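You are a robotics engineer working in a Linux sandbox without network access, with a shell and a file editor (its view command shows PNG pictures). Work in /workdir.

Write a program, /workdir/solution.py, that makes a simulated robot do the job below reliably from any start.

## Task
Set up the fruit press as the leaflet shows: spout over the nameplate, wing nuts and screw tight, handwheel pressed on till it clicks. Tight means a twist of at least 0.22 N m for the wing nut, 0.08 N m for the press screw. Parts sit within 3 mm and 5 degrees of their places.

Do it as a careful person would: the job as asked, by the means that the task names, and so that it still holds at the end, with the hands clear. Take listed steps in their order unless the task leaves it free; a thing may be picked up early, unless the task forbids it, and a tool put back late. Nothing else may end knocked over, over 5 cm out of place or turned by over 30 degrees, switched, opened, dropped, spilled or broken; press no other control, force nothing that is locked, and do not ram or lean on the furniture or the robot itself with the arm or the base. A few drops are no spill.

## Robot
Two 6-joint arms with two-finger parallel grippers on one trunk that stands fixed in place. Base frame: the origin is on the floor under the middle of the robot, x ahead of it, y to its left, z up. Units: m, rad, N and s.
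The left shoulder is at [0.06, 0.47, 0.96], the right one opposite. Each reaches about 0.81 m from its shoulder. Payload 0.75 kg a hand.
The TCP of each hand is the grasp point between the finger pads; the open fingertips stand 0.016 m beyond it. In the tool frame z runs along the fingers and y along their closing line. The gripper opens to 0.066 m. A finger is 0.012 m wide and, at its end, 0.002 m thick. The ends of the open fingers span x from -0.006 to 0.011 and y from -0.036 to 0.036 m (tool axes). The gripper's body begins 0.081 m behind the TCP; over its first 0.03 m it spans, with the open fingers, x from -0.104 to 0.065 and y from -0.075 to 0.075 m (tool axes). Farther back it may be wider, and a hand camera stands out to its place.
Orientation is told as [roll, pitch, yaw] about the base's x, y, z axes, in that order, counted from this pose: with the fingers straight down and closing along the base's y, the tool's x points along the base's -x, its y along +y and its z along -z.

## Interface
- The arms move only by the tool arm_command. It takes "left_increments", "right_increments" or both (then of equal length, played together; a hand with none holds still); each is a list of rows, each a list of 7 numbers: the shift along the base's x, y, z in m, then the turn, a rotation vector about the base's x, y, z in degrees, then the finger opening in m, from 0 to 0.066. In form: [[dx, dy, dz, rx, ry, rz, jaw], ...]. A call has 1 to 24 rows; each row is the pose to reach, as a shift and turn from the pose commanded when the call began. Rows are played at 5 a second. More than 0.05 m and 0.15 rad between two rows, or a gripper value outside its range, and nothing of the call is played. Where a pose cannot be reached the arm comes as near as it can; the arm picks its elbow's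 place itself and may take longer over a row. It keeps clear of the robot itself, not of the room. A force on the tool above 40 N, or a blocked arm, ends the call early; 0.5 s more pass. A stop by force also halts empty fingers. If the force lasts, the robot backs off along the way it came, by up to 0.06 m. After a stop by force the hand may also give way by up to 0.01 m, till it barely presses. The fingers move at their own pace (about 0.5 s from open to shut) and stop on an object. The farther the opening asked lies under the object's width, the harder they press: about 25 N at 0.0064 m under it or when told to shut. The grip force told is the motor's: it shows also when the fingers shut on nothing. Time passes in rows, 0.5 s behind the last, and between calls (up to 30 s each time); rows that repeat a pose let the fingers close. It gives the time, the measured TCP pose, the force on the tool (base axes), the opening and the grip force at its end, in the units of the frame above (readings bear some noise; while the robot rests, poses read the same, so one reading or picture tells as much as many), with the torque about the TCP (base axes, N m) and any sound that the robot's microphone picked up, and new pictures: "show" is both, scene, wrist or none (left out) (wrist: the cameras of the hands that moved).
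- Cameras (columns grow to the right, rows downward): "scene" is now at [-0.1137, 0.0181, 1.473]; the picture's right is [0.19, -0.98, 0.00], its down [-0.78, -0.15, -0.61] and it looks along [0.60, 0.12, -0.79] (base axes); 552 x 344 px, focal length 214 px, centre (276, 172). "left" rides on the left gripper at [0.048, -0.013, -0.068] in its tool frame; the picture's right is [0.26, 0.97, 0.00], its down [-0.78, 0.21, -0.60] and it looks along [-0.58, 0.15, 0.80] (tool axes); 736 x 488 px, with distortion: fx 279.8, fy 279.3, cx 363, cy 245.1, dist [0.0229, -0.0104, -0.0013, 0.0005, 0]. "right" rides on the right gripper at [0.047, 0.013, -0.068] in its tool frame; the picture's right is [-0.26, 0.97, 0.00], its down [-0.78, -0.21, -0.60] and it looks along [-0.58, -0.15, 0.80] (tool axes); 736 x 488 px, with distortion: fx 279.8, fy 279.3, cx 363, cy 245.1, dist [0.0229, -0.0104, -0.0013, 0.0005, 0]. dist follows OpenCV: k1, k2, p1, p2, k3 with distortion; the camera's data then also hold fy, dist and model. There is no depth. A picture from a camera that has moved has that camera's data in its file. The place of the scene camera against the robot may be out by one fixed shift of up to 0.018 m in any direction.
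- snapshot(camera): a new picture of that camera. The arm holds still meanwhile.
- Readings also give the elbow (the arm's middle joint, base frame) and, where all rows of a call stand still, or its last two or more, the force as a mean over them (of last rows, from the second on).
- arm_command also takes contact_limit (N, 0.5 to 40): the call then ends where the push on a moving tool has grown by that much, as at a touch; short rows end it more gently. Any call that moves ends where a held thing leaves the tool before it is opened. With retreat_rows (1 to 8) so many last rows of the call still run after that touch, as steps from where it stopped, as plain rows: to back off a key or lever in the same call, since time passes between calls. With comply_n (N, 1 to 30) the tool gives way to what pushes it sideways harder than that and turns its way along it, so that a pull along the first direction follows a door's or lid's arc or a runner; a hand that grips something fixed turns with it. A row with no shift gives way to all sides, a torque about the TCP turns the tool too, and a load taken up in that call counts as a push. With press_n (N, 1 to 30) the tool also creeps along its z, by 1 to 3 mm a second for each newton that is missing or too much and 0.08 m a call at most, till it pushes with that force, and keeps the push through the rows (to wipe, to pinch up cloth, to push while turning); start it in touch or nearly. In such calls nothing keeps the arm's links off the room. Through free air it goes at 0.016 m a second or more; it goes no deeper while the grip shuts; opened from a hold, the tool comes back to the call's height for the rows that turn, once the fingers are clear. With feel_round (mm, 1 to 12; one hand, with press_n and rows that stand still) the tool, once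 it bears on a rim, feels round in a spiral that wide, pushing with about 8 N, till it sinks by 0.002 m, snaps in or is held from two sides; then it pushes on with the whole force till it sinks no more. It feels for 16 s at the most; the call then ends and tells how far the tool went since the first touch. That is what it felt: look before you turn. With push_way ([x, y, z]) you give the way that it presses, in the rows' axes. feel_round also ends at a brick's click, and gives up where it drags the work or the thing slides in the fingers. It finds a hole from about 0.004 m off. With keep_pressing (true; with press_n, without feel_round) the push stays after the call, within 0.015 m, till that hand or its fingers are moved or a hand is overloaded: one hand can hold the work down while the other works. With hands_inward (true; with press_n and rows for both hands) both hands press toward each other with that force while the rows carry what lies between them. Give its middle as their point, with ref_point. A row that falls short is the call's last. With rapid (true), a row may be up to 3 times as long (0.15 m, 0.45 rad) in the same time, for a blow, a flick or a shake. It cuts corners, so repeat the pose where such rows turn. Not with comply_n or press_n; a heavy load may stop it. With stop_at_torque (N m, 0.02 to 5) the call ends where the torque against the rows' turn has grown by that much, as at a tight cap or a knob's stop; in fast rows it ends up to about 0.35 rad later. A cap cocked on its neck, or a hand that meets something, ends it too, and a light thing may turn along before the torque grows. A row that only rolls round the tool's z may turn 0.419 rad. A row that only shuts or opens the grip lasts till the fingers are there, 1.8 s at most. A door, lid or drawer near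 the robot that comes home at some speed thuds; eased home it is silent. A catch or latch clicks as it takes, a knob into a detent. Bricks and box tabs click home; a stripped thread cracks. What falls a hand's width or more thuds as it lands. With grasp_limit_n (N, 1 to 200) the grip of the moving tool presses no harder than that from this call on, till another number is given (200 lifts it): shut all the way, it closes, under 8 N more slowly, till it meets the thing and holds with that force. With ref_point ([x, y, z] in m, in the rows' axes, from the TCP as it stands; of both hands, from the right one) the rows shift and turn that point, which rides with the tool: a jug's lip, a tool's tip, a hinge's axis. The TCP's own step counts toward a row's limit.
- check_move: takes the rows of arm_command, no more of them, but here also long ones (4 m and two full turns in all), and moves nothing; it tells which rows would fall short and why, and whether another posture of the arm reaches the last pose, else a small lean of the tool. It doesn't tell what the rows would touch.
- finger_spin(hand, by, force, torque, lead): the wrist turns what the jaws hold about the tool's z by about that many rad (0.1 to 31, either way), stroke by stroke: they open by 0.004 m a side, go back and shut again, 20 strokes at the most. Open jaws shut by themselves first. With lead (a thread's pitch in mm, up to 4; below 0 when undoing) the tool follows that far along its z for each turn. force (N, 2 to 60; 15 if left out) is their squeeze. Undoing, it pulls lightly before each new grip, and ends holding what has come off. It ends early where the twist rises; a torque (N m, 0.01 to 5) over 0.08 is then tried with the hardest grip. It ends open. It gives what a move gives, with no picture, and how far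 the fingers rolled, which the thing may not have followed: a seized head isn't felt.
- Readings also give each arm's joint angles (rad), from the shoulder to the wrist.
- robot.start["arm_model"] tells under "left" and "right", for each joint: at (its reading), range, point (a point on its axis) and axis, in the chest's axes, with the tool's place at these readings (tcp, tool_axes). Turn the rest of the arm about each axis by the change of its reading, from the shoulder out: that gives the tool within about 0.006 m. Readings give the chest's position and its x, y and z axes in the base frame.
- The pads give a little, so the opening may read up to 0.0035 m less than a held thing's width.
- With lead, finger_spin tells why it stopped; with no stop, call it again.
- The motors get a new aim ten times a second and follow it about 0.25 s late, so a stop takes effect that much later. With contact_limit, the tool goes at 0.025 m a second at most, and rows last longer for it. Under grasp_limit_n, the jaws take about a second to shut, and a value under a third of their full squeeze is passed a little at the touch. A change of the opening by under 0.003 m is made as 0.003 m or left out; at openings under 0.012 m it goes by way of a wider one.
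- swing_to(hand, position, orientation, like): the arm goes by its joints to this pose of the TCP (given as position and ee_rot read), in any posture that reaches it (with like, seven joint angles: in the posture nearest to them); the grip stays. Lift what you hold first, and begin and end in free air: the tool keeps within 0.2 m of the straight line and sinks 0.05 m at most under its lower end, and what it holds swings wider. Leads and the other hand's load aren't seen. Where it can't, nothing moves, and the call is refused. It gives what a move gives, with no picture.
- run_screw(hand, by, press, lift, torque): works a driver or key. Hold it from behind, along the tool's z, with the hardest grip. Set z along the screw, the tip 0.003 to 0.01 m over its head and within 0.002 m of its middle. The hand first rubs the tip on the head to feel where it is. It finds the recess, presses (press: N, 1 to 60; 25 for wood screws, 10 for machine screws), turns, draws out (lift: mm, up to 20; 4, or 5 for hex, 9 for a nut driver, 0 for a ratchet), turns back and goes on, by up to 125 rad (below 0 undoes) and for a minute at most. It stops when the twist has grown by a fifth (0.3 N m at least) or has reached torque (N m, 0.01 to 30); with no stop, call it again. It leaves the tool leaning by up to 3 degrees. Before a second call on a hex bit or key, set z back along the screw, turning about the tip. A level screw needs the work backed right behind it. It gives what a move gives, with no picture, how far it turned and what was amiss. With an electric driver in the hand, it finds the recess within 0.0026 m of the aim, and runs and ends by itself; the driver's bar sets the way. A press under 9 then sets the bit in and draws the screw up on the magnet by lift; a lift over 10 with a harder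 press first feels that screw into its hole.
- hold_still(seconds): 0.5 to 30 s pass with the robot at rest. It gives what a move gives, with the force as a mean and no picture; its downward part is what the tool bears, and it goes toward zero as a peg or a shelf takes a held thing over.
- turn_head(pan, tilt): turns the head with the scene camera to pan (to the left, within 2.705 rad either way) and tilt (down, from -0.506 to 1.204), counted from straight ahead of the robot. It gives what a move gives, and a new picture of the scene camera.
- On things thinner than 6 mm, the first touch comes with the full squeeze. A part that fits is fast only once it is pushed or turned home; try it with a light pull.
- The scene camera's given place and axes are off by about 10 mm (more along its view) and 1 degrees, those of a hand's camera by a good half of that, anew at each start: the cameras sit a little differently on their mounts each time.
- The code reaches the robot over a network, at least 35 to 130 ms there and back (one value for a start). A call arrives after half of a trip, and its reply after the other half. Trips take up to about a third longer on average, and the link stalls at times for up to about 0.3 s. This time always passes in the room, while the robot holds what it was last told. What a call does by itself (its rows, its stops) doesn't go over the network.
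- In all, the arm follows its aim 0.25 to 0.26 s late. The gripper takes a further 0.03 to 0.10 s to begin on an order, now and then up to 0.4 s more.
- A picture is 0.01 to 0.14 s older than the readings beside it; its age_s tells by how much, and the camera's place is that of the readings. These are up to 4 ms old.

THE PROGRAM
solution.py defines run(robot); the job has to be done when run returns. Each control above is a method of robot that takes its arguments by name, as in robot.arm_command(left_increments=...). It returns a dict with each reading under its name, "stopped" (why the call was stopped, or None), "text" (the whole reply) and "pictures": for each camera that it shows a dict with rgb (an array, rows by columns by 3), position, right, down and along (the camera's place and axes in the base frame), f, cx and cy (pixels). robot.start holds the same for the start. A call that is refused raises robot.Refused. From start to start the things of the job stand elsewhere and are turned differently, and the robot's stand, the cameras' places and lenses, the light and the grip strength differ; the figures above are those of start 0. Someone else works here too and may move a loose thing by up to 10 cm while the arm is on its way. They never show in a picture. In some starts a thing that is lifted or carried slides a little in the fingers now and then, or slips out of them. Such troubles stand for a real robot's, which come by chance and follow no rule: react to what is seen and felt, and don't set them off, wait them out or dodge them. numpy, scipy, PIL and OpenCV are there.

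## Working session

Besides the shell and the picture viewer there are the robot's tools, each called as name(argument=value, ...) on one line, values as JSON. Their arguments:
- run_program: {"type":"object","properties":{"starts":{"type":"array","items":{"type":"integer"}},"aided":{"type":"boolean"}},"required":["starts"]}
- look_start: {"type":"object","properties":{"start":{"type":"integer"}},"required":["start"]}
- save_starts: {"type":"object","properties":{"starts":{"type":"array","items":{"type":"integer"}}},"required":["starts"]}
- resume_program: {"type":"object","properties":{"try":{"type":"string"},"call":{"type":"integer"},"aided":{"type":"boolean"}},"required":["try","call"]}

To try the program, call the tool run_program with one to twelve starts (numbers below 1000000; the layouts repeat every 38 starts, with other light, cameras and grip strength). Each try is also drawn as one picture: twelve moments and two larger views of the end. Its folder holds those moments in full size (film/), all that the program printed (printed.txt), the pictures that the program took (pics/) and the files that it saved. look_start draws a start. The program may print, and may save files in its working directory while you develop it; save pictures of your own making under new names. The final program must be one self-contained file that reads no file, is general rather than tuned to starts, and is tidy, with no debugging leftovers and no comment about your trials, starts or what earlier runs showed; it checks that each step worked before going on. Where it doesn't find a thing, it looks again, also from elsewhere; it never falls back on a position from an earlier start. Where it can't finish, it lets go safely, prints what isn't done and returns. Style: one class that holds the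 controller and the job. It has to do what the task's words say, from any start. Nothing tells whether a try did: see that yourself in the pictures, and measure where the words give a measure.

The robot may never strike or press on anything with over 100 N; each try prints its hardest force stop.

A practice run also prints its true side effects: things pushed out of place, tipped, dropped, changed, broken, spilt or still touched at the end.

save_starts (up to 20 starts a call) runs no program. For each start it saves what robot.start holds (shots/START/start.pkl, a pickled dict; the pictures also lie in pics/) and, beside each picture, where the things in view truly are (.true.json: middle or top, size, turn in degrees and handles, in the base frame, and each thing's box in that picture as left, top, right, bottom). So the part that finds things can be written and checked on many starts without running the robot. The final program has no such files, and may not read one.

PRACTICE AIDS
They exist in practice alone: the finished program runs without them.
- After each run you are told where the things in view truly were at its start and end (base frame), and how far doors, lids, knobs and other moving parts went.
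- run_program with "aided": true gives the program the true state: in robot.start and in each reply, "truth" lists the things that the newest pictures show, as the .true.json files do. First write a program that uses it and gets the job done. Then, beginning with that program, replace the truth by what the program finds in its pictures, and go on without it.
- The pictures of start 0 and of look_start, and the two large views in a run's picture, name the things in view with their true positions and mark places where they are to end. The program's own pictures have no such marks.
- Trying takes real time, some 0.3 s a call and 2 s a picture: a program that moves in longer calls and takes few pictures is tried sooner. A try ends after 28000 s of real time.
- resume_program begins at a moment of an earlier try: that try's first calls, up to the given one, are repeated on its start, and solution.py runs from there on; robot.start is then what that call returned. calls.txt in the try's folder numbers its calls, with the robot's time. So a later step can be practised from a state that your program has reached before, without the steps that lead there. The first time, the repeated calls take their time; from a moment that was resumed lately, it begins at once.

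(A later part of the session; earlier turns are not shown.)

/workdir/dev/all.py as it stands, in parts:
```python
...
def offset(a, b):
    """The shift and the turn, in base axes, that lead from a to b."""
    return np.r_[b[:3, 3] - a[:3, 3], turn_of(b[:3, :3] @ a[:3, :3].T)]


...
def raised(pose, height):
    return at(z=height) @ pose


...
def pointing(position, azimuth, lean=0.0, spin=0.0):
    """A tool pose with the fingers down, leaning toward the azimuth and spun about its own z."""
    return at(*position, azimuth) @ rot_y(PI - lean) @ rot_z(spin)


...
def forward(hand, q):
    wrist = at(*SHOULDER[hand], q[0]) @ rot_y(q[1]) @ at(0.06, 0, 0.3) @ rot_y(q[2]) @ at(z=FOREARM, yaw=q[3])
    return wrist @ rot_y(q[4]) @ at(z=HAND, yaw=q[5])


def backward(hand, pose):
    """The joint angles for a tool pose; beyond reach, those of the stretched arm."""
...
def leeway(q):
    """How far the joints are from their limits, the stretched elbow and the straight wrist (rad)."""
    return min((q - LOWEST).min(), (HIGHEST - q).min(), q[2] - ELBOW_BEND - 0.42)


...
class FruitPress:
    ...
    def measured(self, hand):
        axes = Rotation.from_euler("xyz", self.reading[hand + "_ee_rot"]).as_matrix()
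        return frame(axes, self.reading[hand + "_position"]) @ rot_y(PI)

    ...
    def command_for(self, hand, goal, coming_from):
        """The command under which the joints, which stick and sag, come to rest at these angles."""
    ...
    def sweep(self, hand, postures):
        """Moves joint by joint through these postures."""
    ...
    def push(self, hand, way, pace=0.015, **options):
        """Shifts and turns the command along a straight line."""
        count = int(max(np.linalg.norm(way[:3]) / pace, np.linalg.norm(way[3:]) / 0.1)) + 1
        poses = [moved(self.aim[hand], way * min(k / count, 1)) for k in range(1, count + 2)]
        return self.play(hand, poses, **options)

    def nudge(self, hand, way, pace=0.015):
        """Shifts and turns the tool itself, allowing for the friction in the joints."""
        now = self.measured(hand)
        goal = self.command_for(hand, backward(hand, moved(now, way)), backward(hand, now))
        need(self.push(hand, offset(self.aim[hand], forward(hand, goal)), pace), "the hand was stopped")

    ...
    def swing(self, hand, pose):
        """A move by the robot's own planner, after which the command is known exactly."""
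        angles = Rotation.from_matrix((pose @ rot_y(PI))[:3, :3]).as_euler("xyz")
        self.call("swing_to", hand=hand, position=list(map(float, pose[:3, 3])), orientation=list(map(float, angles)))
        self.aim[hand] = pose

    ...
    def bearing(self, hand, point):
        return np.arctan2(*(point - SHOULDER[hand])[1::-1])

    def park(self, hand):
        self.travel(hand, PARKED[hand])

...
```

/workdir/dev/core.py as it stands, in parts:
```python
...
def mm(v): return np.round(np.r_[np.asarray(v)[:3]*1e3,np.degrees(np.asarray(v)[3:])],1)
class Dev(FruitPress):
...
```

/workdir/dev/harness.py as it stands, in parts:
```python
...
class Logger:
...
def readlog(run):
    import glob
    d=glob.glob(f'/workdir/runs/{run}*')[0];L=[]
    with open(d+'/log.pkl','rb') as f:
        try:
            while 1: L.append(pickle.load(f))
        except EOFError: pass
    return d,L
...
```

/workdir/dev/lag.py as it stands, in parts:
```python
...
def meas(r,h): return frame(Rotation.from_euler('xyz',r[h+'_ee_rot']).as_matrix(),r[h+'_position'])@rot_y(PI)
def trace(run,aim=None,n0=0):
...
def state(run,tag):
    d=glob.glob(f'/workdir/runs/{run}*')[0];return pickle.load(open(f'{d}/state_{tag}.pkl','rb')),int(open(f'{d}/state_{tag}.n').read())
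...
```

```bash
cd /workdir; cat runs/016*/dev.txt | sed 's/  */ /g' | grep -v away
```

```text
257 rest lag [-0.03 -1.32 -0.06 -0.42 -0.46 0.21] q [ 0.03 1.32 0.06 0.42 0.46 -0.21] [ 3.2 -2.9 1.2]
258 rest lag [-0.07 -1.32 -0.06 -0.29 -0.45 0.11] q [ 0.07 1.32 0.06 0.29 0.45 -0.11] [ 2.4 -3.1 1.3]
259 rest lag [-0.07 -1.3 -0.1 -0.3 -0.44 0.12] q [ 0.07 1.3 0.1 0.3 0.44 -0.12] [ 3.4 -2.8 1.3]
260 step 4 1 lag [-0.03 -1.29 -0.41 -0.24 0.58 0.1 ] q [ 0.03 1.29 0.41 0.24 0.42 -0.1 ] [ 4. -3.9 1.4]
261 step 4 1 lag [-0.03 -1.24 -0.52 -0.24 0.63 0.1 ] q [ 0.03 1.24 0.52 0.24 0.37 -0.1 ] [ 3.5 -4.4 1.2]
262 step 4 1 lag [-0.07 -1.34 -0.32 -0.12 0.43 0.06] q [ 0.07 1.34 0.32 0.12 0.57 -0.06] [ 3.5 -3.8 0.7]
263 step 4 1 lag [-0.07 -1.3 -0.4 -0.12 0.47 0.07] q [ 0.07 1.3 0.4 0.12 0.53 -0.07] [ 3.3 -3.4 0.8]
264 back lag [-0.02 -1.21 -0.55 -0.12 -0.19 0.11] q [ 0.02 1.21 0.55 0.12 0.19 -0.11] [ 1.1 -2. 1. ]
265 back lag [-0.02 -1.26 -0.45 -0.12 -0.24 0.11] q [ 0.02 1.26 0.45 0.12 0.24 -0.11] [ 0.1 -0.3 0.2]
266 step 4 -1 lag [-0.04 -1.26 -0.45 -0.01 -0.09 0.1 ] q [ 0.04 1.26 0.45 0.01 -0.91 -0.1 ] [ 1.9 -1.9 0. ]
267 step 4 -1 lag [-0.04 -1.26 -0.45 -0.01 -0.09 0.1 ] q [ 0.04 1.26 0.45 0.01 -0.91 -0.1 ] [ 1.2 -0.6 0.1]
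268 step 4 -1 lag [-0.04 -1.26 -0.43 -0.01 -0.11 0.1 ] q [ 0.04 1.26 0.43 0.01 -0.89 -0.1 ] [ 1.2 -1.7 0.1]
269 step 4 -1 lag [-0.04 -1.26 -0.43 -0.01 -0.11 0.1 ] q [ 0.04 1.26 0.43 0.01 -0.89 -0.1 ] [ 1.2 -0.5 1. ]
270 back lag [-0.05 -1.14 -0.62 -0.01 0.16 0.09] q [ 0.05 1.14 0.62 0.01 -0.16 -0.09] [-0.8 1.1 -1.7]
271 back lag [-0.04 -1.12 -0.61 -0.01 0.13 0.09] q [ 0.04 1.12 0.61 0.01 -0.13 -0.09] [-0.9 0.4 -1.5]
272 step 2 1.5 lag [-0.03 -1.15 -0.29 -0.01 0.02 0.1 ] q [ 0.03 1.15 1.79 0.01 -0.02 -0.1 ] [ 1.2 -1.1 -0.1]
273 step 2 1.5 lag [-0.04 -1.21 -0.18 -0. -0.14 0.1 ] q [ 0.04 1.21 1.68 0. 0.14 -0.1 ] [-0.5 -0.6 -0.2]
274 step 2 1.5 lag [-0.03 -1.19 -0.22 -0. -0.13 0.1 ] q [ 0.03 1.19 1.72 0. 0.13 -0.1 ] [ 0.5 -0.8 -0.9]
275 step 2 1.5 lag [-0.04 -1.17 -0.24 -0. -0.13 0.1 ] q [ 0.04 1.17 1.74 0. 0.13 -0.1 ] [ 0.3 -0.5 -0.2]
276 back lag [-0.02 -1.17 -0.82 -0.01 -0.24 0.11] q [ 0.02 1.17 0.82 0.01 0.24 -0.11] [-1.5 2.8 -2.3]
277 back lag [-0.02 -1.25 -0.61 -0.01 -0.38 0.12] q [ 0.02 1.25 0.61 0.01 0.38 -0.12] [-1.8 2.2 -1.9]
278 step 2 -1.5 lag [-0.02 -1.25 -0.99 -0.01 -0.29 0.12] q [ 0.02 1.25 -0.51 0.01 0.29 -0.12] [-1.8 2.1 -1. ]
279 step 2 -1.5 lag [-0.02 -1.18 -1.04 -0.01 -0.19 0.12] q [ 0.02 1.18 -0.46 0.01 0.19 -0.12] [-1.7 2.8 -1.1]
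280 step 2 -1.5 lag [-0.04 -1.19 -0.97 -0.01 -0.2 0.09] q [ 0.04 1.19 -0.53 0.01 0.2 -0.09] [-1.4 0.7 -1.4]
281 step 2 -1.5 lag [-0.04 -1.25 -0.84 -0.01 -0.27 0.09] q [ 0.04 1.25 -0.66 0.01 0.27 -0.09] [-1. 1.1 -0.7]
282 back lag [-0.05 -1.12 0. -0.01 0.08 0.09] q [ 0.05 1.12 -0. 0.01 -0.08 -0.09] [ 2.7 -3.5 0.5]
283 back lag [-0.05 -1.2 0.15 -0.01 -0.1 0.09] q [ 0.05 1.2 -0.15 0.01 0.1 -0.09] [ 1.6 -2.6 0.8]
284 step 1 2 lag [-0.04 -0.31 -0.13 -0.01 -0.08 0.1 ] q [ 0.04 2.31 0.13 0.01 0.08 -0.1 ] [0.9 0.3 0.5]
285 step 1 2 lag [-0.04 -0.26 -0.25 -0.01 -0.01 0.1 ] q [ 0.04 2.26 0.25 0.01 0.01 -0.1 ] [0.2 0.3 1.5]
286 step 1 2 lag [-0.04 -0.25 -0.32 -0.01 0.06 0.1 ] q [ 0.04 2.25 0.32 0.01 -0.06 -0.1 ] [-0.6 -0.4 -0.2]
287 step 1 2 lag [-0.02 -0.33 -0.21 -0.01 -0.09 0.11] q [ 0.02 2.33 0.21 0.01 0.09 -0.11] [-0.4 0.1 1.8]
288 back lag [-0.04 -2.24 -0.27 -0. -0.42 0.1 ] q [ 0.04 2.24 0.27 0. 0.42 -0.1 ] [ 3.4 -1.8 -0.6]
289 back lag [-0.02 -2.15 -0.24 -0.01 -0.41 0.12] q [ 0.02 2.15 0.24 0.01 0.41 -0.12] [ 2.9 -3.7 -0.4]
290 step 1 -2 lag [-0.04 -1.61 -0.73 -0.01 0.28 0.1 ] q [ 0.04 -0.39 0.73 0.01 -0.28 -0.1 ] [ 5. -6.5 1.1]
291 step 1 -2 lag [-0.03 -1.56 -0.81 -0.01 0.31 0.1 ] q [ 0.03 -0.44 0.81 0.01 -0.31 -0.1 ] [ 5.8 -6.2 1.6]
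292 step 1 -2 lag [-0.04 -1.54 -0.82 -0.01 0.31 0.09] q [ 0.04 -0.46 0.82 0.01 -0.31 -0.09] [ 5.5 -5.4 1.4]
293 step 1 -2 lag [-0.03 -1.52 -0.83 -0.01 0.3 0.1 ] q [ 0.03 -0.48 0.83 0.01 -0.3 -0.1 ] [ 4.8 -4.2 1.3]
294 back lag [-0.03 -0.42 -0.7 -0.01 0.09 0.11] q [ 0.03 0.42 0.7 0.01 -0.09 -0.11] [-3.5 3.7 -1.2]
295 back lag [-0.04 -0.38 -0.84 -0.01 0.19 0.1 ] q [ 0.04 0.38 0.84 0.01 -0.19 -0.1 ] [-4.1 4.6 -1.1]
296 ramp 4 0.15 lag [-0.04 -0.4 -0.8 -0.01 0.32 0.09] q [ 0.04 0.4 0.8 0.01 -0.17 -0.09] [-1.8 1.7 -1.9]
297 ramp 4 0.15 lag [-0.06 -0.43 -0.79 -0.01 0.25 0.08] q [ 0.06 0.43 0.79 0.01 0.05 -0.08] [-1.4 1.7 -0.5]
298 ramp 4 0.15 lag [-0.05 -0.4 -0.85 -0.01 0.44 0.09] q [ 0.05 0.4 0.85 0.01 0.01 -0.09] [-1.8 1.2 -0.5]
299 ramp 4 0.15 lag [-0.06 -0.53 -0.63 -0.01 0.09 0.07] q [ 0.06 0.53 0.63 0.01 0.51 -0.07] [-2.8 2.3 -1.3]
300 ramp 4 0.15 lag [-0.07 -0.55 -0.59 -0. 0.23 0.07] q [ 0.07 0.55 0.59 0. 0.52 -0.07] [-2.6 2. -1.4]
301 ramp 4 0.15 lag [-0.06 -0.44 -0.72 -0. 0.06 0.07] q [ 0.06 0.44 0.72 0. 0.84 -0.07] [-5.1 5.1 -2. ]
302 ramp 4 0.15 lag [-0.06 -0.44 -0.72 -0. 0.21 0.07] q [ 0.06 0.44 0.72 0. 0.84 -0.07] [-1.3 2.8 -1.4]
303 ramp 4 0.15 lag [-0.06 -0.56 -0.57 -0. -0.07 0.08] q [ 0.06 0.56 0.57 0. 1.27 -0.08] [-4.6 5.9 -2.4]
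304 ramp 4 0.15 lag [-0.06 -0.57 -0.52 -0. 0.03 0.08] q [ 0.06 0.57 0.52 0. 1.32 -0.08] [-4.4 4.2 -2.5]
305 ramp 4 0.15 lag [-0.06 -0.57 -0.55 -0. 0.2 0.08] q [ 0.06 0.57 0.55 0. 1.3 -0.08] [0.5 0.2 0.9]
306 ramp 4 -0.15 lag [-0.06 -0.69 -0.34 -0. -0.14 0.08] q [ 0.06 0.69 0.34 0. 1.49 -0.08] [ 0.2 -1.2 0.4]
307 ramp 4 -0.15 lag [-0.06 -0.69 -0.37 -0. -0.27 0.08] q [ 0.06 0.69 0.37 0. 1.47 -0.08] [-1.3 1.5 0.8]
308 ramp 4 -0.15 lag [-0.05 -0.63 -0.47 -0. -0.25 0.08] q [ 0.05 0.63 0.47 0. 1.3 -0.08] [-0.3 0.8 0.9]
309 ramp 4 -0.15 lag [-0.05 -0.67 -0.4 -0. -0.44 0.08] q [ 0.05 0.67 0.4 0. 1.34 -0.08] [-3.6 3.8 -1.3]
310 ramp 4 -0.15 lag [-0.05 -0.72 -0.29 -0. -0.64 0.08] q [ 0.05 0.72 0.29 0. 1.39 -0.08] [-4.5 5. -1.3]
311 ramp 4 -0.15 lag [-0.02 -0.77 -0.12 0.16 -0.51 0.12] q [ 0.02 0.77 0.12 -0.16 1.11 -0.12] [-3.2 4.4 -1. ]
312 ramp 4 -0.15 lag [-0.06 -0.96 0.02 0.17 -0.62 0.08] q [ 0.06 0.96 -0.02 -0.17 1.07 -0.08] [-2.2 2.8 -0.1]
313 ramp 4 -0.15 lag [-0.05 -1. -0.23 -0.01 -0.13 0.08] q [ 0.05 1. 0.23 0.01 0.43 -0.08] [ 2.5 -1.6 1.3]
314 ramp 4 -0.15 lag [-0.05 -1. -0.23 -0.01 -0.28 0.08] q [ 0.05 1. 0.23 0.01 0.43 -0.08] [-0.9 0.7 -0.6]
315 ramp 4 -0.15 lag [-0.05 -1. -0.23 -0.01 -0.43 0.08] q [ 0.05 1. 0.23 0.01 0.43 -0.08] [0.1 0.8 0. ]
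316 ramp 2 0.2 lag [-0.05 -1. -0.03 -0.01 -0.43 0.08] q [ 0.05 1. 0.23 0.01 0.43 -0.08] [ 0.8 -0.4 0.6]
317 ramp 2 0.2 lag [-0.04 -0.95 -0.31 -0.01 -0. 0.1 ] q [ 0.04 0.95 0.71 0.01 0. -0.1 ] [ 2.1 -3.1 2.1]
318 ramp 2 0.2 lag [-0.04 -0.98 -0.62 -0.01 0.26 0.09] q [ 0.04 0.98 1.22 0.01 -0.26 -0.09] [ 3. -2.9 0.5]
319 ramp 2 0.2 lag [-0.06 -0.93 -0.77 -0.01 0.49 0.08] q [ 0.06 0.93 1.57 0.01 -0.49 -0.08] [-0.8 -0.1 -0.8]
320 ramp 2 0.2 lag [-0.05 -0.88 -0.65 -0.01 0.53 0.08] q [ 0.05 0.88 1.65 0.01 -0.53 -0.08] [ 2.7 -2.5 0.2]
321 ramp 2 0.2 lag [-0.03 -0.96 -0.3 -0.01 -0.18 0.1 ] q [ 0.03 0.96 1.5 0.01 0.18 -0.1 ] [ 0.8 0.2 -0.5]
322 ramp 2 0.2 lag [-0.02 -0.97 -0.15 -0.01 -0.12 0.11] q [ 0.02 0.97 1.55 0.01 0.12 -0.11] [ 2.1 -2.3 2.1]
323 ramp 2 0.2 lag [-0.05 -0.88 -0.59 -0. 0.27 0.08] q [ 0.05 0.88 2.19 0. -0.27 -0.08] [ 3.4 -3.5 1.2]
324 ramp 2 0.2 lag [ 0.01 -0.83 -0.27 -0.12 -0.3 0.14] q [-0.01 0.83 2.07 0.12 0.3 -0.14] [-2.4 2.2 -0.4]
325 ramp 2 0.2 lag [ 0. -0.95 0.12 -0.12 -0.33 0.14] q [-0. 0.95 1.88 0.12 0.33 -0.14] [0.1 0.1 0.9]
326 ramp 2 -0.2 lag [ 0. -0.94 -0.1 -0.12 -0.31 0.14] q [-0. 0.94 1.9 0.12 0.31 -0.14] [ 0.2 -0.4 0.3]
327 ramp 2 -0.2 lag [ 0. -0.95 -0.26 -0.12 -0.35 0.13] q [-0. 0.95 1.86 0.12 0.35 -0.13] [-3.6 4.5 -2.2]
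328 ramp 2 -0.2 lag [ 0.02 -0.95 -0. -0.12 -0.57 0.15] q [-0.02 0.95 1.4 0.12 0.57 -0.15] [-2.9 3.1 -1.1]
329 ramp 2 -0.2 lag [ 0.02 -0.95 -0.18 -0.12 -0.59 0.15] q [-0.02 0.95 1.38 0.12 0.59 -0.15] [-2.9 3.8 -2.2]
330 ramp 2 -0.2 lag [-0.04 -0.97 -0.34 -0.01 0.08 0.1 ] q [ 0.04 0.97 1.34 0.01 -0.08 -0.1 ] [ 2.3 -2.4 2. ]
331 ramp 2 -0.2 lag [-0.03 -1.03 -0.44 -0.01 -0.08 0.11] q [ 0.03 1.03 1.24 0.01 0.08 -0.11] [-2.6 3.2 -2.1]
332 ramp 2 -0.2 lag [-0.03 -0.93 -0.63 -0.01 -0.07 0.11] q [ 0.03 0.93 1.23 0.01 0.07 -0.11] [-4. 4.2 -1.9]
333 ramp 2 -0.2 lag [-0.02 -1.02 -0.4 -0.01 0.1 0.11] q [ 0.02 1.02 0.8 0.01 -0.1 -0.11] [-0.5 0.1 -1.1]
334 ramp 2 -0.2 lag [-0.01 -0.99 -0.61 -0.01 -0.15 0.12] q [ 0.01 0.99 0.81 0.01 0.15 -0.12] [-3.9 4.8 -2. ]
335 ramp 2 -0.2 lag [-0.04 -0.97 -0.6 -0.01 0.14 0.09] q [ 0.04 0.97 0.6 0.01 -0.14 -0.09] [ 3.8 -3.5 1.4]
338 dither lag [ 0.02 -1.01 -0.59 0.12 -0.07 -0.07] q [-0.02 1.01 0.59 -0.12 0.07 0.07] [ 1.4 -0.3 0.5]
341 dither lag [-0. -0.52 -0.78 0.01 -0.02 -0.1 ] q [ 0. 0.52 0.78 -0.01 0.02 0.1 ] [-2.3 1.9 -1.2]
```

```bash
cd /workdir; grep -v "rest\|step\|back\|ramp" runs/016*/dev.txt | cut -c1-400; cat > /tmp/a.py <<'E'
import sys; sys.path.insert(0,'/workdir/dev')
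from lag import *
S,n0=state('015','block');T=trace('016',S['aim'],n0);d,L=readlog('016')
np.set_printoptions(precision=2,suppress=True,linewidth=200,sign=' ',floatmode='fixed')
q0=T[0].c
for t in T[:80]:
    r=L[t.n-n0][2];m=meas(r,'left');print(t.n,'c',np.degrees(t.c-q0)[[1,2,4]],'qr',np.degrees(t.qr-q0),'meas-fk',mm(offset(forward('left',t.qr),m)),)
print(L[5][2]['left_joint angles'],L[5][2]['left_ee_rot'],L[5][2]['left_position'])
E
python3 /tmp/a.py | sed 's/  */ /g'
```

```text
336 away lag [ 0.13 -1.1  -0.06  0.07 -0.31  0.09] q [ 0.05  0.91  0.98  0.08 -0.46  0.43] [ 2.9 -3.5  2. ]
338 dither lag [ 0.02 -1.01 -0.59  0.12 -0.07 -0.07] q [-0.02  1.01  0.59 -0.12  0.07  0.07] [ 1.4 -0.3  0.5]
339 away lag [-0.05 -0.57 -0.27 -0.1  -0.74  0.12] q [ 1.92  1.92 -0.74 -1.71 -0.15 -0.07] [-3.8  4.1 -1.1]
341 dither lag [-0.   -0.52 -0.78  0.01 -0.02 -0.1 ] q [ 0.    0.52  0.78 -0.01  0.02  0.1 ] [-2.3  1.9 -1.2]
342 away lag [ 0.27 -0.81 -0.77 -0.17 -0.44 -0.1 ] q [-3.6   0.49 -1.01 -0.88 -0.34 -0.35] [-3.8  2.9 -2. ]
257 c [ 0.00 0.00 0.00] qr [ 0.02 1.45 -0.15 0.40 0.56 -0.11] meas-fk [-0.10 0.40 0.10 -0.00 -0.00 0.10]
258 c [ 0.00 0.00 0.00] qr [ 0.02 1.45 -0.15 0.40 0.56 -0.11] meas-fk [-0.10 0.40 0.10 -0.10 0.10 0.00]
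259 c [ 0.00 0.00 0.00] qr [ 0.02 1.45 -0.15 0.40 0.56 -0.11] meas-fk [-0.20 0.40 0.10 -0.10 0.10 0.00]
260 c [ 0.00 -0.00 1.00] qr [ 0.02 1.45 0.14 0.17 0.56 -0.11] meas-fk [-0.00 0.60 0.10 0.00 -0.10 0.00]
261 c [ 0.00 -0.00 1.00] qr [ 0.02 1.45 0.25 0.17 0.56 -0.11] meas-fk [ 0.10 0.40 0.60 -0.10 -0.10 0.00]
262 c [ 0.00 -0.00 1.00] qr [ 0.02 1.34 0.25 0.17 0.61 -0.11] meas-fk [ 0.20 0.20 -0.50 -0.00 0.10 -0.00]
263 c [ 0.00 -0.00 1.00] qr [ 0.02 1.34 0.25 0.17 0.61 -0.11] meas-fk [ 0.10 0.30 -0.50 -0.00 0.10 -0.00]
264 c [ 0.00 0.00 0.00] qr [ 0.02 1.34 0.25 0.11 0.33 -0.11] meas-fk [-0.30 0.40 -0.40 0.00 0.00 -0.00]
265 c [ 0.00 0.00 0.00] qr [ 0.02 1.34 0.25 0.11 0.33 -0.11] meas-fk [-0.20 0.30 -0.30 0.00 0.00 -0.00]
266 c [ 0.00 0.00 -1.00] qr [ 0.02 1.34 0.25 -0.00 -0.76 -0.11] meas-fk [ 0.10 0.20 -0.30 -0.00 -0.00 0.00]
267 c [ 0.00 0.00 -1.00] qr [ 0.02 1.34 0.25 -0.00 -0.76 -0.11] meas-fk [ 0.10 0.20 -0.30 -0.00 -0.00 0.00]
268 c [ 0.00 0.00 -1.00] qr [ 0.02 1.34 0.25 -0.00 -0.76 -0.11] meas-fk [ 0.10 0.20 -0.20 -0.00 -0.00 0.00]
269 c [ 0.00 0.00 -1.00] qr [ 0.02 1.34 0.25 -0.00 -0.76 -0.11] meas-fk [ 0.10 0.20 -0.20 -0.00 -0.00 0.00]
270 c [ 0.00 0.00 0.00] qr [ 0.02 1.34 0.25 -0.00 0.04 -0.11] meas-fk [-0.20 0.60 -0.10 -0.00 -0.00 0.00]
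271 c [ 0.00 0.00 0.00] qr [ 0.02 1.34 0.25 -0.00 0.15 -0.11] meas-fk [ 0.00 0.30 0.10 -0.10 -0.10 0.00]
272 c [ 0.00 1.50 0.00] qr [ 0.02 1.34 1.51 -0.00 0.15 -0.11] meas-fk [-0.10 0.30 0.30 -0.10 -0.10 0.00]
273 c [ 0.00 1.50 0.00] qr [ 0.02 1.28 1.51 -0.00 0.15 -0.11] meas-fk [-0.20 0.50 -0.30 0.10 0.10 0.00]
274 c [ 0.00 1.50 0.00] qr [ 0.02 1.28 1.51 -0.00 0.27 -0.11] meas-fk [-0.00 0.20 -0.30 -0.00 -0.00 0.00]
275 c [ 0.00 1.50 0.00] qr [ 0.02 1.28 1.51 -0.00 0.27 -0.11] meas-fk [-0.00 0.30 -0.20 -0.00 -0.00 0.00]
276 c [ 0.00 0.00 0.00] qr [ 0.02 1.34 0.65 -0.00 0.33 -0.11] meas-fk [-0.10 0.30 0.70 -0.10 -0.10 0.00]
277 c [ 0.00 0.00 0.00] qr [ 0.02 1.34 0.54 -0.00 0.33 -0.11] meas-fk [-0.30 0.30 0.40 0.00 0.00 0.00]
278 c [ 0.00 -1.50 0.00] qr [ 0.02 1.34 -0.66 -0.00 0.33 -0.11] meas-fk [-0.20 0.30 -0.00 0.00 0.00 0.00]
279 c [ 0.00 -1.50 0.00] qr [ 0.02 1.34 -0.78 -0.00 0.33 -0.11] meas-fk [-0.40 0.40 -0.30 0.00 0.00 0.00]
280 c [ 0.00 -1.50 0.00] qr [ 0.02 1.34 -0.78 -0.00 0.33 -0.11] meas-fk [-0.10 0.40 0.00 -0.00 -0.00 0.00]
281 c [ 0.00 -1.50 0.00] qr [ 0.02 1.34 -0.78 -0.00 0.33 -0.11] meas-fk [ 0.00 0.30 0.20 -0.00 -0.00 0.00]
282 c [ 0.00 0.00 0.00] qr [ 0.02 1.28 -0.26 -0.00 0.04 -0.11] meas-fk [-0.10 0.50 0.10 -0.00 -0.00 0.00]
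283 c [ 0.00 0.00 0.00] qr [ 0.02 1.28 -0.26 -0.00 0.15 -0.11] meas-fk [ 0.10 0.30 0.20 -0.00 -0.00 0.00]
284 c [ 2.00 -0.00 0.00] qr [ 0.02 2.37 0.02 -0.00 0.15 -0.11] meas-fk [ 0.10 0.20 -0.00 -0.00 -0.00 0.00]
285 c [ 2.00 -0.00 0.00] qr [ 0.02 2.37 0.02 -0.00 0.15 -0.11] meas-fk [-0.00 0.30 -0.20 -0.00 -0.00 0.00]
286 c [ 2.00 -0.00 0.00] qr [ 0.02 2.48 0.14 -0.00 0.15 -0.11] meas-fk [ 0.20 0.10 1.20 -0.20 -0.20 0.00]
287 c [ 2.00 -0.00 0.00] qr [ 0.02 2.48 0.14 -0.00 0.15 -0.11] meas-fk [-0.00 0.10 1.00 -0.10 -0.10 0.00]
288 c [ 0.00 0.00 0.00] qr [ 0.02 2.48 -0.09 -0.00 0.56 -0.11] meas-fk [-0.30 0.70 0.40 -0.00 -0.00 0.00]
289 c [ 0.00 0.00 0.00] qr [ 0.02 2.37 -0.09 -0.00 0.56 -0.11] meas-fk [-0.40 0.40 0.20 -0.00 -0.00 0.00]
290 c [-2.00 -0.00 0.00] qr [ 0.02 -0.21 0.54 -0.00 -0.13 -0.11] meas-fk [ 0.00 0.30 0.70 -0.10 -0.10 0.00]
291 c [-2.00 -0.00 0.00] qr [ 0.02 -0.21 0.54 -0.00 -0.13 -0.11] meas-fk [-0.10 0.40 0.70 -0.10 -0.10 0.00]
292 c [-2.00 -0.00 0.00] qr [ 0.02 -0.21 0.54 -0.00 -0.13 -0.11] meas-fk [-0.10 0.50 0.80 -0.10 -0.10 0.00]
293 c [-2.00 -0.00 0.00] qr [ 0.02 -0.33 0.65 -0.00 -0.13 -0.11] meas-fk [ 0.10 0.20 0.50 -0.10 -0.10 0.00]
294 c [ 0.00 0.00 0.00] qr [ 0.02 0.48 0.65 -0.00 -0.07 -0.11] meas-fk [-0.00 0.20 0.30 -0.00 -0.00 0.00]
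295 c [ 0.00 0.00 0.00] qr [ 0.02 0.59 0.65 -0.00 -0.07 -0.11] meas-fk [-0.10 0.30 1.00 -0.10 -0.10 0.00]
296 c [ 0.00 0.00 0.15] qr [ 0.02 0.59 0.65 -0.00 -0.07 -0.11] meas-fk [ 0.00 0.30 1.00 -0.10 -0.10 0.00]
297 c [ 0.00 0.00 0.30] qr [ 0.02 0.59 0.65 -0.00 0.04 -0.11] meas-fk [-0.10 0.60 0.80 -0.00 -0.00 0.00]
298 c [ 0.00 0.00 0.45] qr [ 0.02 0.59 0.65 -0.00 0.04 -0.11] meas-fk [-0.20 0.60 0.70 -0.00 -0.00 0.00]
299 c [ 0.00 0.00 0.60] qr [ 0.02 0.59 0.65 -0.00 0.44 -0.11] meas-fk [ 0.20 0.40 0.70 -0.00 -0.00 0.00]
300 c [ 0.00 0.00 0.75] qr [ 0.02 0.59 0.54 -0.00 0.44 -0.11] meas-fk [ 0.00 0.70 0.10 0.10 0.10 0.00]
301 c [ 0.00 0.00 0.90] qr [ 0.02 0.65 0.42 -0.00 1.01 -0.11] meas-fk [ 0.00 0.60 0.40 -0.10 -0.10 0.00]
302 c [ 0.00 0.00 1.05] qr [ 0.02 0.65 0.42 -0.00 1.01 -0.11] meas-fk [ 0.00 0.60 0.40 -0.10 -0.10 0.00]
303 c [ 0.00 -0.00 1.20] qr [ 0.02 0.65 0.31 -0.00 1.42 -0.11] meas-fk [ 0.00 0.50 -0.60 0.00 0.00 0.00]
304 c [ 0.00 0.00 1.35] qr [ 0.02 0.65 0.31 -0.00 1.53 -0.11] meas-fk [ 0.30 0.20 -0.40 -0.10 -0.10 0.00]
305 c [ 0.00 -0.00 1.50] qr [ 0.02 0.65 0.31 -0.00 1.42 -0.11] meas-fk [ 0.00 0.50 -0.50 0.00 0.00 0.00]
306 c [-0.00 0.00 1.35] qr [ 0.02 0.65 0.31 -0.00 1.42 -0.11] meas-fk [ 0.00 0.50 -0.60 0.10 0.10 0.00]
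307 c [-0.00 0.00 1.20] qr [ 0.02 0.76 0.31 -0.00 1.42 -0.11] meas-fk [ 0.00 0.50 0.40 0.00 0.00 0.00]
308 c [-0.00 0.00 1.05] qr [ 0.02 0.76 0.31 -0.00 1.42 -0.11] meas-fk [ 0.10 0.30 0.40 -0.10 -0.10 0.00]
309 c [-0.00 0.00 0.90] qr [ 0.02 0.76 0.31 -0.00 1.42 -0.11] meas-fk [ 0.20 0.20 0.40 -0.10 -0.10 0.00]
310 c [-0.00 0.00 0.75] qr [ 0.02 0.76 0.25 -0.00 1.42 -0.11] meas-fk [ 0.20 0.30 0.20 -0.00 -0.00 0.00]
311 c [-0.00 0.00 0.60] qr [ 0.02 0.88 -0.09 -0.17 1.24 -0.11] meas-fk [-0.10 0.20 -0.10 -0.00 -0.00 0.00]
312 c [-0.00 -0.00 0.45] qr [ 0.02 1.16 -0.26 -0.17 1.24 -0.11] meas-fk [ 0.10 0.40 0.60 -0.10 -0.10 0.00]
313 c [-0.00 0.00 0.30] qr [ 0.02 1.05 0.14 -0.00 0.56 -0.11] meas-fk [ 0.30 0.10 -0.00 -0.10 -0.10 0.00]
314 c [-0.00 0.00 0.15] qr [ 0.02 1.05 0.14 -0.00 0.56 -0.11] meas-fk [ 0.30 0.10 -0.00 -0.10 -0.10 0.00]
315 c [-0.00 -0.00 0.00] qr [ 0.02 1.05 0.14 -0.00 0.56 -0.11] meas-fk [ 0.30 0.10 -0.00 -0.10 -0.10 0.00]
316 c [-0.00 0.20 0.00] qr [ 0.02 1.05 0.14 -0.00 0.44 -0.11] meas-fk [ 0.10 0.40 -0.00 0.00 0.00 0.00]
317 c [-0.00 0.40 0.00] qr [ 0.02 1.05 0.54 -0.00 0.04 0.00] meas-fk [-0.20 0.50 0.00 0.00 0.00 0.10]
318 c [-0.00 0.60 0.00] qr [ 0.02 1.05 1.11 -0.00 -0.25 -0.11] meas-fk [-0.10 0.40 0.00 0.00 0.00 0.00]
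319 c [-0.00 0.80 0.00] qr [ 0.02 1.05 1.40 -0.00 -0.36 -0.11] meas-fk [ 0.20 0.30 0.20 -0.10 -0.10 0.00]
320 c [-0.00 1.00 0.00] qr [ 0.02 1.05 1.40 -0.00 -0.36 -0.11] meas-fk [ 0.10 0.40 0.20 -0.10 -0.10 0.00]
321 c [-0.00 1.20 0.00] qr [ 0.02 1.05 1.40 0.11 0.15 -0.11] meas-fk [-0.50 0.10 0.30 -0.00 0.10 -0.00]
322 c [-0.00 1.40 0.00] qr [ 0.02 1.05 1.51 0.11 0.04 -0.11] meas-fk [-0.50 0.10 0.50 -0.00 0.10 -0.00]
323 c [-0.00 1.60 0.00] qr [ 0.02 1.05 2.03 0.11 -0.13 -0.11] meas-fk [-0.10 0.00 0.70 -0.20 -0.00 -0.00]
324 c [-0.00 1.80 0.00] qr [ 0.02 1.05 1.80 0.11 0.44 -0.11] meas-fk [-0.50 0.20 0.60 -0.10 -0.10 -0.00]
325 c [-0.00 2.00 0.00] qr [ 0.02 1.05 1.80 0.11 0.33 -0.11] meas-fk [-0.30 0.10 0.50 -0.00 -0.00 -0.00]
326 c [-0.00 1.80 0.00] qr [ 0.02 1.05 1.80 0.11 0.27 -0.11] meas-fk [-0.50 0.20 0.40 0.00 0.00 -0.00]
327 c [-0.00 1.60 0.00] qr [ 0.02 1.05 1.74 0.11 0.33 -0.11] meas-fk [-0.50 0.20 0.30 0.00 0.00 -0.00]
328 c [-0.00 1.40 0.00] qr [ 0.02 1.05 1.23 0.11 0.61 -0.11] meas-fk [-0.60 0.10 -0.00 0.00 0.00 -0.00]
329 c [-0.00 1.20 0.00] qr [ 0.02 1.05 1.11 0.11 0.73 -0.11] meas-fk [-0.50 0.00 -0.50 0.00 0.00 -0.00]
330 c [-0.00 1.00 0.00] qr [ 0.02 1.05 1.23 -0.00 -0.07 -0.11] meas-fk [-0.10 0.40 0.10 0.00 0.00 0.00]
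331 c [-0.00 0.80 0.00] qr [ 0.02 1.05 1.11 -0.00 0.04 -0.11] meas-fk [-0.30 0.50 -0.50 0.10 0.10 0.00]
332 c [-0.00 0.60 0.00] qr [ 0.02 1.16 0.94 -0.00 0.33 -0.11] meas-fk [ 0.00 0.20 0.70 -0.10 -0.10 0.00]
333 c [-0.00 0.40 0.00] qr [ 0.02 1.16 0.71 -0.00 -0.07 -0.11] meas-fk [-0.10 0.20 0.80 -0.10 -0.10 0.00]
334 c [-0.00 0.20 0.00] qr [ 0.02 1.16 0.65 -0.00 0.27 -0.11] meas-fk [-0.10 0.00 0.80 -0.10 -0.10 0.00]
335 c [-0.00 0.00 0.00] qr [ 0.02 1.16 0.42 -0.00 -0.07 -0.11] meas-fk [-0.10 0.40 0.90 -0.10 -0.10 0.00]
336 c [-0.19 0.92 -0.77] qr [ 0.13 1.05 0.65 -0.00 -0.25 0.52] meas-fk [-0.60 -0.10 -0.40 0.00 -0.10 0.00]
[0.824, 0.663, 0.0, 0.824, -0.003, 1.592, 0.002] [0.004, -0.063, -0.822] [0.4295, 0.0722, 0.9854]
```

View /workdir/runs/016_start18/film.png

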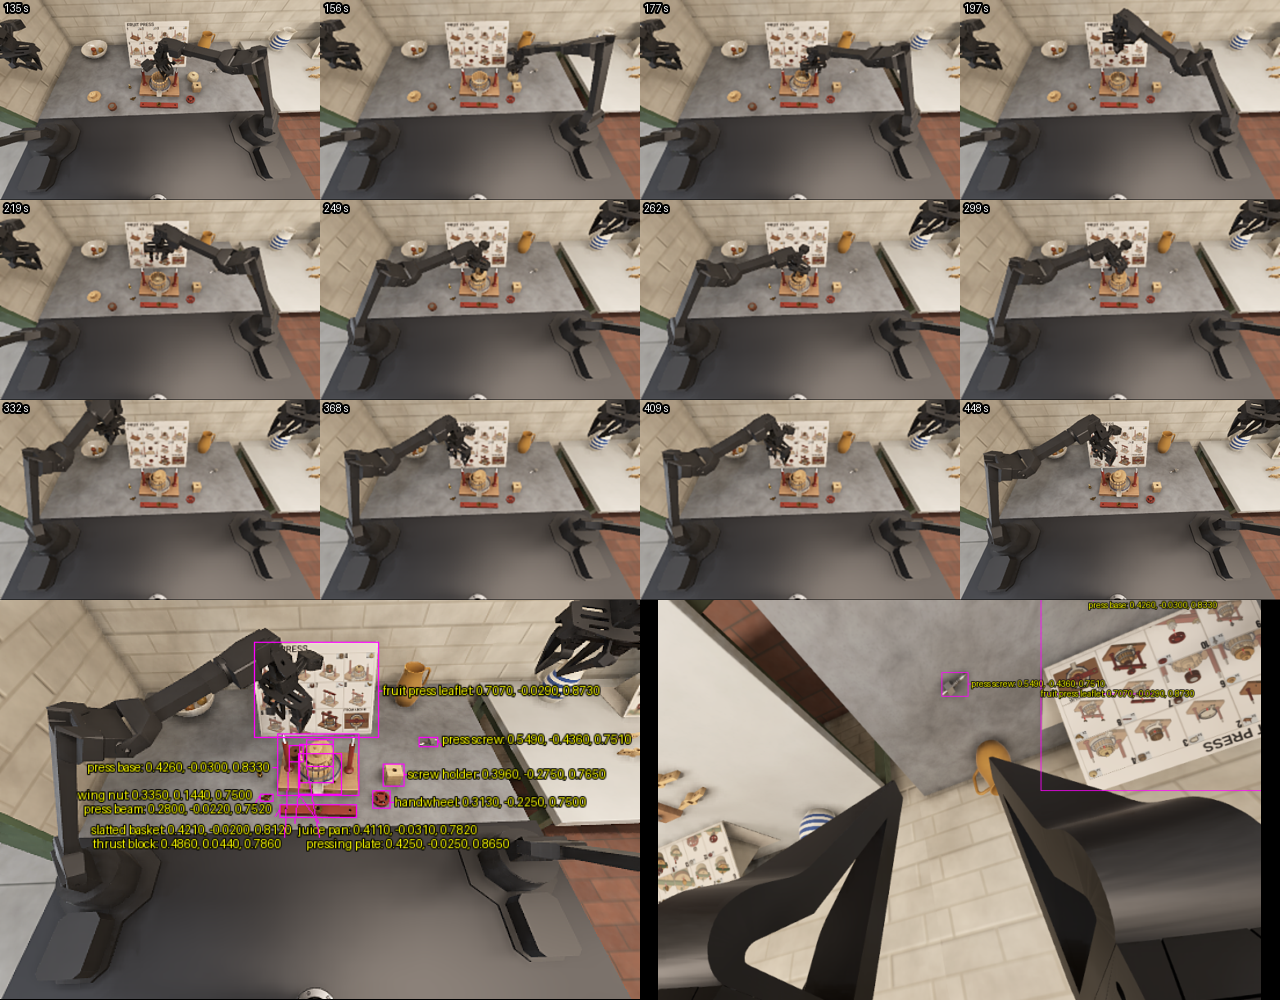

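```bash
cd /workdir; grep STOP runs/016*/dev.txt | cut -c1-500; sed -n '80,100p;140,150p;195,200p;252,258p' runs/016*/calls.txt | tr '\n' ';'; echo; sed -n '80,100p;140,150p;195,200p;252,258p' runs/015*/calls.txt| tr '\n' ';'; cat runs/016*/printed.txt | head -20
```

```text
80 133.6 s arm_command;81 135.2 s arm_command;82 135.3 s snapshot;83 140.4 s arm_command;84 147.7 s arm_command;85 147.8 s snapshot;86 149.3 s arm_command;87 149.4 s snapshot;88 150.6 s arm_command;89 151.8 s arm_command;90 152.8 s arm_command;91 153.8 s arm_command;92 154.8 s arm_command;93 156.0 s arm_command;94 157.6 s arm_command;95 157.8 s snapshot;96 162.8 s arm_command;97 164.0 s arm_command;98 167.3 s arm_command;99 167.4 s snapshot;100 174.2 s arm_command;140 216.0 s arm_command;141 216.1 s snapshot;142 217.5 s arm_command;143 219.1 s arm_command;144 220.5 s arm_command;145 220.6 s snapshot;146 225.4 s arm_command;147 232.0 s arm_command;148 232.2 s snapshot;149 233.6 s arm_command;150 233.7 s snapshot;195 291.9 s arm_command;196 293.3 s arm_command;197 293.4 s snapshot;198 298.8 s arm_command;199 303.0 s arm_command;200 304.3 s arm_command;252 358.9 s arm_command;253 359.7 s arm_command;254 359.8 s snapshot;255 360.8 s arm_command;256 362.7 s swing_to;257 363.6 s arm_command;258 364.4 s arm_command;
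80 133.6 s arm_command;81 135.2 s arm_command;82 135.3 s snapshot;83 140.4 s arm_command;84 147.7 s arm_command;85 147.8 s snapshot;86 149.3 s arm_command;87 149.4 s snapshot;88 150.6 s arm_command;89 151.8 s arm_command;90 152.8 s arm_command;91 153.8 s arm_command;92 154.8 s arm_command;93 156.0 s arm_command;94 157.6 s arm_command;95 157.8 s snapshot;96 160.8 s arm_command;97 162.1 s arm_command;98 165.4 s arm_command;99 165.5 s snapshot;100 172.6 s arm_command;140 216.1 s arm_command;141 216.2 s snapshot;142 218.3 s arm_command;143 220.0 s arm_command;144 221.4 s arm_command;145 221.5 s snapshot;146 226.3 s arm_command;147 232.9 s arm_command;148 233.1 s snapshot;149 234.4 s arm_command;150 234.5 s snapshot;195 293.2 s arm_command;196 294.6 s arm_command;197 294.7 s snapshot;198 297.6 s arm_command;199 301.8 s arm_command;200 303.0 s arm_command;252 363.6 s arm_command;253 365.0 s arm_command;254 365.1 s snapshot;255 370.1 s arm_command;256 375.4 s arm_command;257 375.5 s snapshot;258 377.1 s arm_command;Traceback (most recent call last):
  File "<frozen runpy>", line 203, in _run_module_as_main
  File "<frozen runpy>", line 88, in _run_code
  File "solution.py", line 20, in run
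    s.play(h,[forward(h,q0+amp*(1-i/8)*(-1)**i) for i in range(8) for _ in range(2)]);go(q0,2,'dither')
    ~~~~~~^^^^^^^^^^^^^^^^^^^^^^^^^^^^^^^^^^^^^^^^^^^^^^^^^^^^^^^^^^^^^^^^^^^^^^^^^^^
  File "/workdir/dev/all.py", line 675, in play
    reply = self.call("arm_command", **{hand + "_increments": rows}, **options)
  File "/workdir/dev/core.py", line 43, in call
    r=super().call(name,**k)
  File "/workdir/dev/all.py", line 545, in call
    reply = getattr(self.robot, name)(**arguments)
  File "/workdir/dev/harness.py", line 14, in f
    r=getattr(s._r,name)(**kw);s._note(name,kw,r);return r
           ~~~~~~~~~~~~^^
```

```bash
cd /workdir; cat > dev/settle_test.py <<'E'
from exp import *
def edges(hand,q):
    span=np.hypot(*(forward(hand,q)[:3,3]-SHOULDER[hand])[:2])
    return np.radians([[0.1,-0.8*span,-0.1,0.1,0.15,0.1],[-0.1,-3.6*span,-0.75,-0.1,-0.2,-0.1]])
def jac(hand,q):
    P=forward(hand,q);return np.array([offset(P,forward(hand,q+1e-5*e)) for e in np.eye(6)]).T/1e-5
def trial(s,h,goal,variant,bias):
    tol=np.array([.0006,.0006,.003,.015,.015,.008]);hist=[]
    for k in range(8):
        miss=offset(s.measured(h),goal);hist.append(miss)
        if np.hypot(*miss[:2])<.0006 and (abs(miss[2:])<tol[2:]).all(): break
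        q=backward(h,s.measured(h));c=backward(h,s.aim[h])
        if variant==0: s.nudge(h,miss*[1,1,abs(miss[2])>.0015,1,1,1]);continue
        if variant==1:
            s.push(h,miss*[.8,.8,.8*(abs(miss[2])>.002),*(.8*(abs(miss[3:])>tol[3:]*.7))]);continue
        J=jac(h,q)/tol[:,None];e=miss/tol;sig=np.radians([1,.25,.7,1,1,1])*max(1,np.abs(e).max()/3)
        dq=np.linalg.solve(J.T@J+np.diag(sig**-2.),J.T@e);go=np.abs(dq)>np.radians([.03,.15,.08,.08,.06,.1]);ah,be=edges(h,q)
        if variant==2: cn=np.where(go,s.command_for(h,q+dq,q),c)
        if variant==3: cn=np.where(go,q+dq+np.where(dq>0,ah,be)+bias,c)
        if variant==4:
            lag=c-q;e_=np.where(dq>0,ah,be)+bias;cn=np.where(go,c+dq+np.where((e_-lag)*dq>0,.6*(e_-lag),0),c)
        s.push(h,offset(s.aim[h],forward(h,cn)))
        if variant==3: bias+=.4*go*(q+dq-backward(h,s.measured(h)))
    return hist
def run(robot):
    s=Dev(Logger(robot));rng=np.random.default_rng(int(abs(robot.start['left_position'][0])*1e4));R={}
    for h in HANDS: s.swing(h,PARKED[h])
    for h in HANDS:
        bias=np.zeros(6)
        for i in range(8):
          p=np.array([rng.uniform(.36,.5),rng.uniform(.03,.15)*(1 if h=='left' else -1),1.0])
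          for lean in np.arange(0,1,.05):
              goal=pointing(p,s.bearing(h,p),lean,rng.uniform(-1,1))
              if leeway(backward(h,raised(goal,.025)))>.03: break
          for v in range(5):
            g=at(*rng.normal(size=3)*.002)@goal
            s.sweep(h,[backward(h,at(*rng.normal(size=2)*.004,.022)@g)]);s.nudge(h,offset(s.measured(h),g))
            R.setdefault(v,[]).append(trial(s,h,g,v,bias))
        s.park(h)
    pickle.dump(R,open('R.pkl','wb'))
    for v in R: print(v,[len(x)-1 for x in R[v]])
E
cat > solution.py <<'E'
import sys; sys.path.insert(0,'/workdir/dev')
from settle_test import *
E
```

```text
(no output)
```

run_program(starts=[56,94], aided=true)

```text
start 56: the program ran to its end; ended at 421 s after 367 calls; force stops 0; side effects: none; picture: runs/017_start56/film.png
truly, at the start (base frame, m): press base middle [0.426, -0.032, 0.833], turned -95.0 degrees; juice pan middle [0.551, 0.318, 0.752], turned 83.0 degrees; slatted basket middle [0.321, -0.402, 0.775], turned 116.0 degrees; apple pulp bag middle [0.491, -0.27, 0.77], turned -98.0 degrees; pressing plate middle [0.364, 0.401, 0.763], turned -83.0 degrees; thrust block middle [0.279, 0.267, 0.753], turned 10.0 degrees; press beam middle [0.28, -0.022, 0.752], turned -94.0 degrees; wing nut middle [0.431, 0.173, 0.75], turned -161.0 degrees; wing nut middle [0.335, 0.144, 0.75], turned -70.0 degrees; press screw middle [0.549, -0.436, 0.751], turned 102.0 degrees; handwheel middle [0.313, -0.225, 0.75], turned -46.0 degrees; fruit press leaflet middle [0.707, -0.029, 0.873], turned -91.0 degrees; screw holder middle [0.396, -0.275, 0.765], turned -90.0 degrees
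truly, at the end (base frame, m): press base middle [0.426, -0.032, 0.833], turned -95.0 degrees; juice pan middle [0.551, 0.318, 0.752], turned 83.0 degrees; slatted basket middle [0.321, -0.402, 0.775], turned 116.0 degrees; apple pulp bag middle [0.491, -0.27, 0.77], turned -98.0 degrees; pressing plate middle [0.364, 0.401, 0.763], turned -83.0 degrees; thrust block middle [0.279, 0.267, 0.753], turned 10.0 degrees; press beam middle [0.28, -0.022, 0.752], turned -94.0 degrees; wing nut middle [0.431, 0.173, 0.75], turned -161.0 degrees; wing nut middle [0.335, 0.144, 0.75], turned -70.0 degrees; press screw middle [0.549, -0.436, 0.751], turned 102.0 degrees; handwheel middle [0.313, -0.225, 0.75], turned -46.0 degrees; screw holder middle [0.396, -0.275, 0.765], turned -90.0 degrees
0 [2, 0, 1, 1, 1, 1, 2, 3, 4, 0, 3, 0, 7, 7, 4, 1]
1 [0, 7, 1, 0, 7, 0, 1, 4, 2, 7, 0, 6, 2, 2, 3, 2]
2 [5, 5, 0, 0, 2, 0, 1, 1, 4, 1, 0, 4, 1, 2, 2, 1]
3 [4, 0, 3, 0, 5, 3, 2, 1, 2, 7, 0, 1, 3, 2, 0, 1]
4 [1, 1, 2, 1, 0, 1, 1, 3, 2, 7, 4, 7, 3, 7, 5, 7]

start 94: the program ran to its end; ended at 481 s after 438 calls; force stops 0; side effects: none; picture: runs/017_start94/film.png
truly, at the start (base frame, m): press base middle [0.426, -0.032, 0.833], turned -95.0 degrees; juice pan middle [0.551, 0.318, 0.752], turned 83.0 degrees; slatted basket middle [0.321, -0.402, 0.775], turned 116.0 degrees; apple pulp bag middle [0.491, -0.27, 0.77], turned -98.0 degrees; pressing plate middle [0.364, 0.401, 0.763], turned -83.0 degrees; thrust block middle [0.279, 0.267, 0.753], turned 10.0 degrees; press beam middle [0.28, -0.022, 0.752], turned -94.0 degrees; wing nut middle [0.431, 0.173, 0.75], turned -161.0 degrees; wing nut middle [0.335, 0.144, 0.75], turned -70.0 degrees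; press screw middle [0.549, -0.436, 0.751], turned 102.0 degrees; handwheel middle [0.313, -0.225, 0.75], turned -46.0 degrees; screw holder middle [0.396, -0.275, 0.765], turned -90.0 degrees; fruit press leaflet middle [0.707, -0.029, 0.873], turned -91.0 degrees
truly, at the end (base frame, m): press base middle [0.426, -0.032, 0.833], turned -95.0 degrees; juice pan middle [0.551, 0.318, 0.752], turned 83.0 degrees; slatted basket middle [0.321, -0.402, 0.775], turned 116.0 degrees; apple pulp bag middle [0.491, -0.27, 0.77], turned -98.0 degrees; pressing plate middle [0.364, 0.401, 0.763], turned -83.0 degrees; thrust block middle [0.279, 0.267, 0.753], turned 10.0 degrees; press beam middle [0.28, -0.022, 0.752], turned -94.0 degrees; wing nut middle [0.431, 0.173, 0.75], turned -161.0 degrees; wing nut middle [0.335, 0.144, 0.75], turned -70.0 degrees; press screw middle [0.549, -0.436, 0.751], turned 102.0 degrees; handwheel middle [0.313, -0.225, 0.75], turned -46.0 degrees; screw holder middle [0.396, -0.275, 0.765], turned -90.0 degrees
0 [7, 7, 3, 6, 6, 6, 1, 5, 2, 2, 6, 7, 6, 3, 0, 3]
1 [5, 0, 6, 7, 1, 2, 7, 7, 0, 1, 2, 6, 1, 4, 3, 6]
2 [5, 1, 4, 1, 1, 7, 5, 6, 0, 0, 0, 3, 5, 0, 3, 3]
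3 [0, 0, 0, 5, 6, 7, 7, 4, 2, 4, 1, 6, 5, 0, 1, 1]
4 [3, 4, 1, 0, 5, 0, 4, 7, 1, 1, 7, 3, 4, 0, 3, 4]
```

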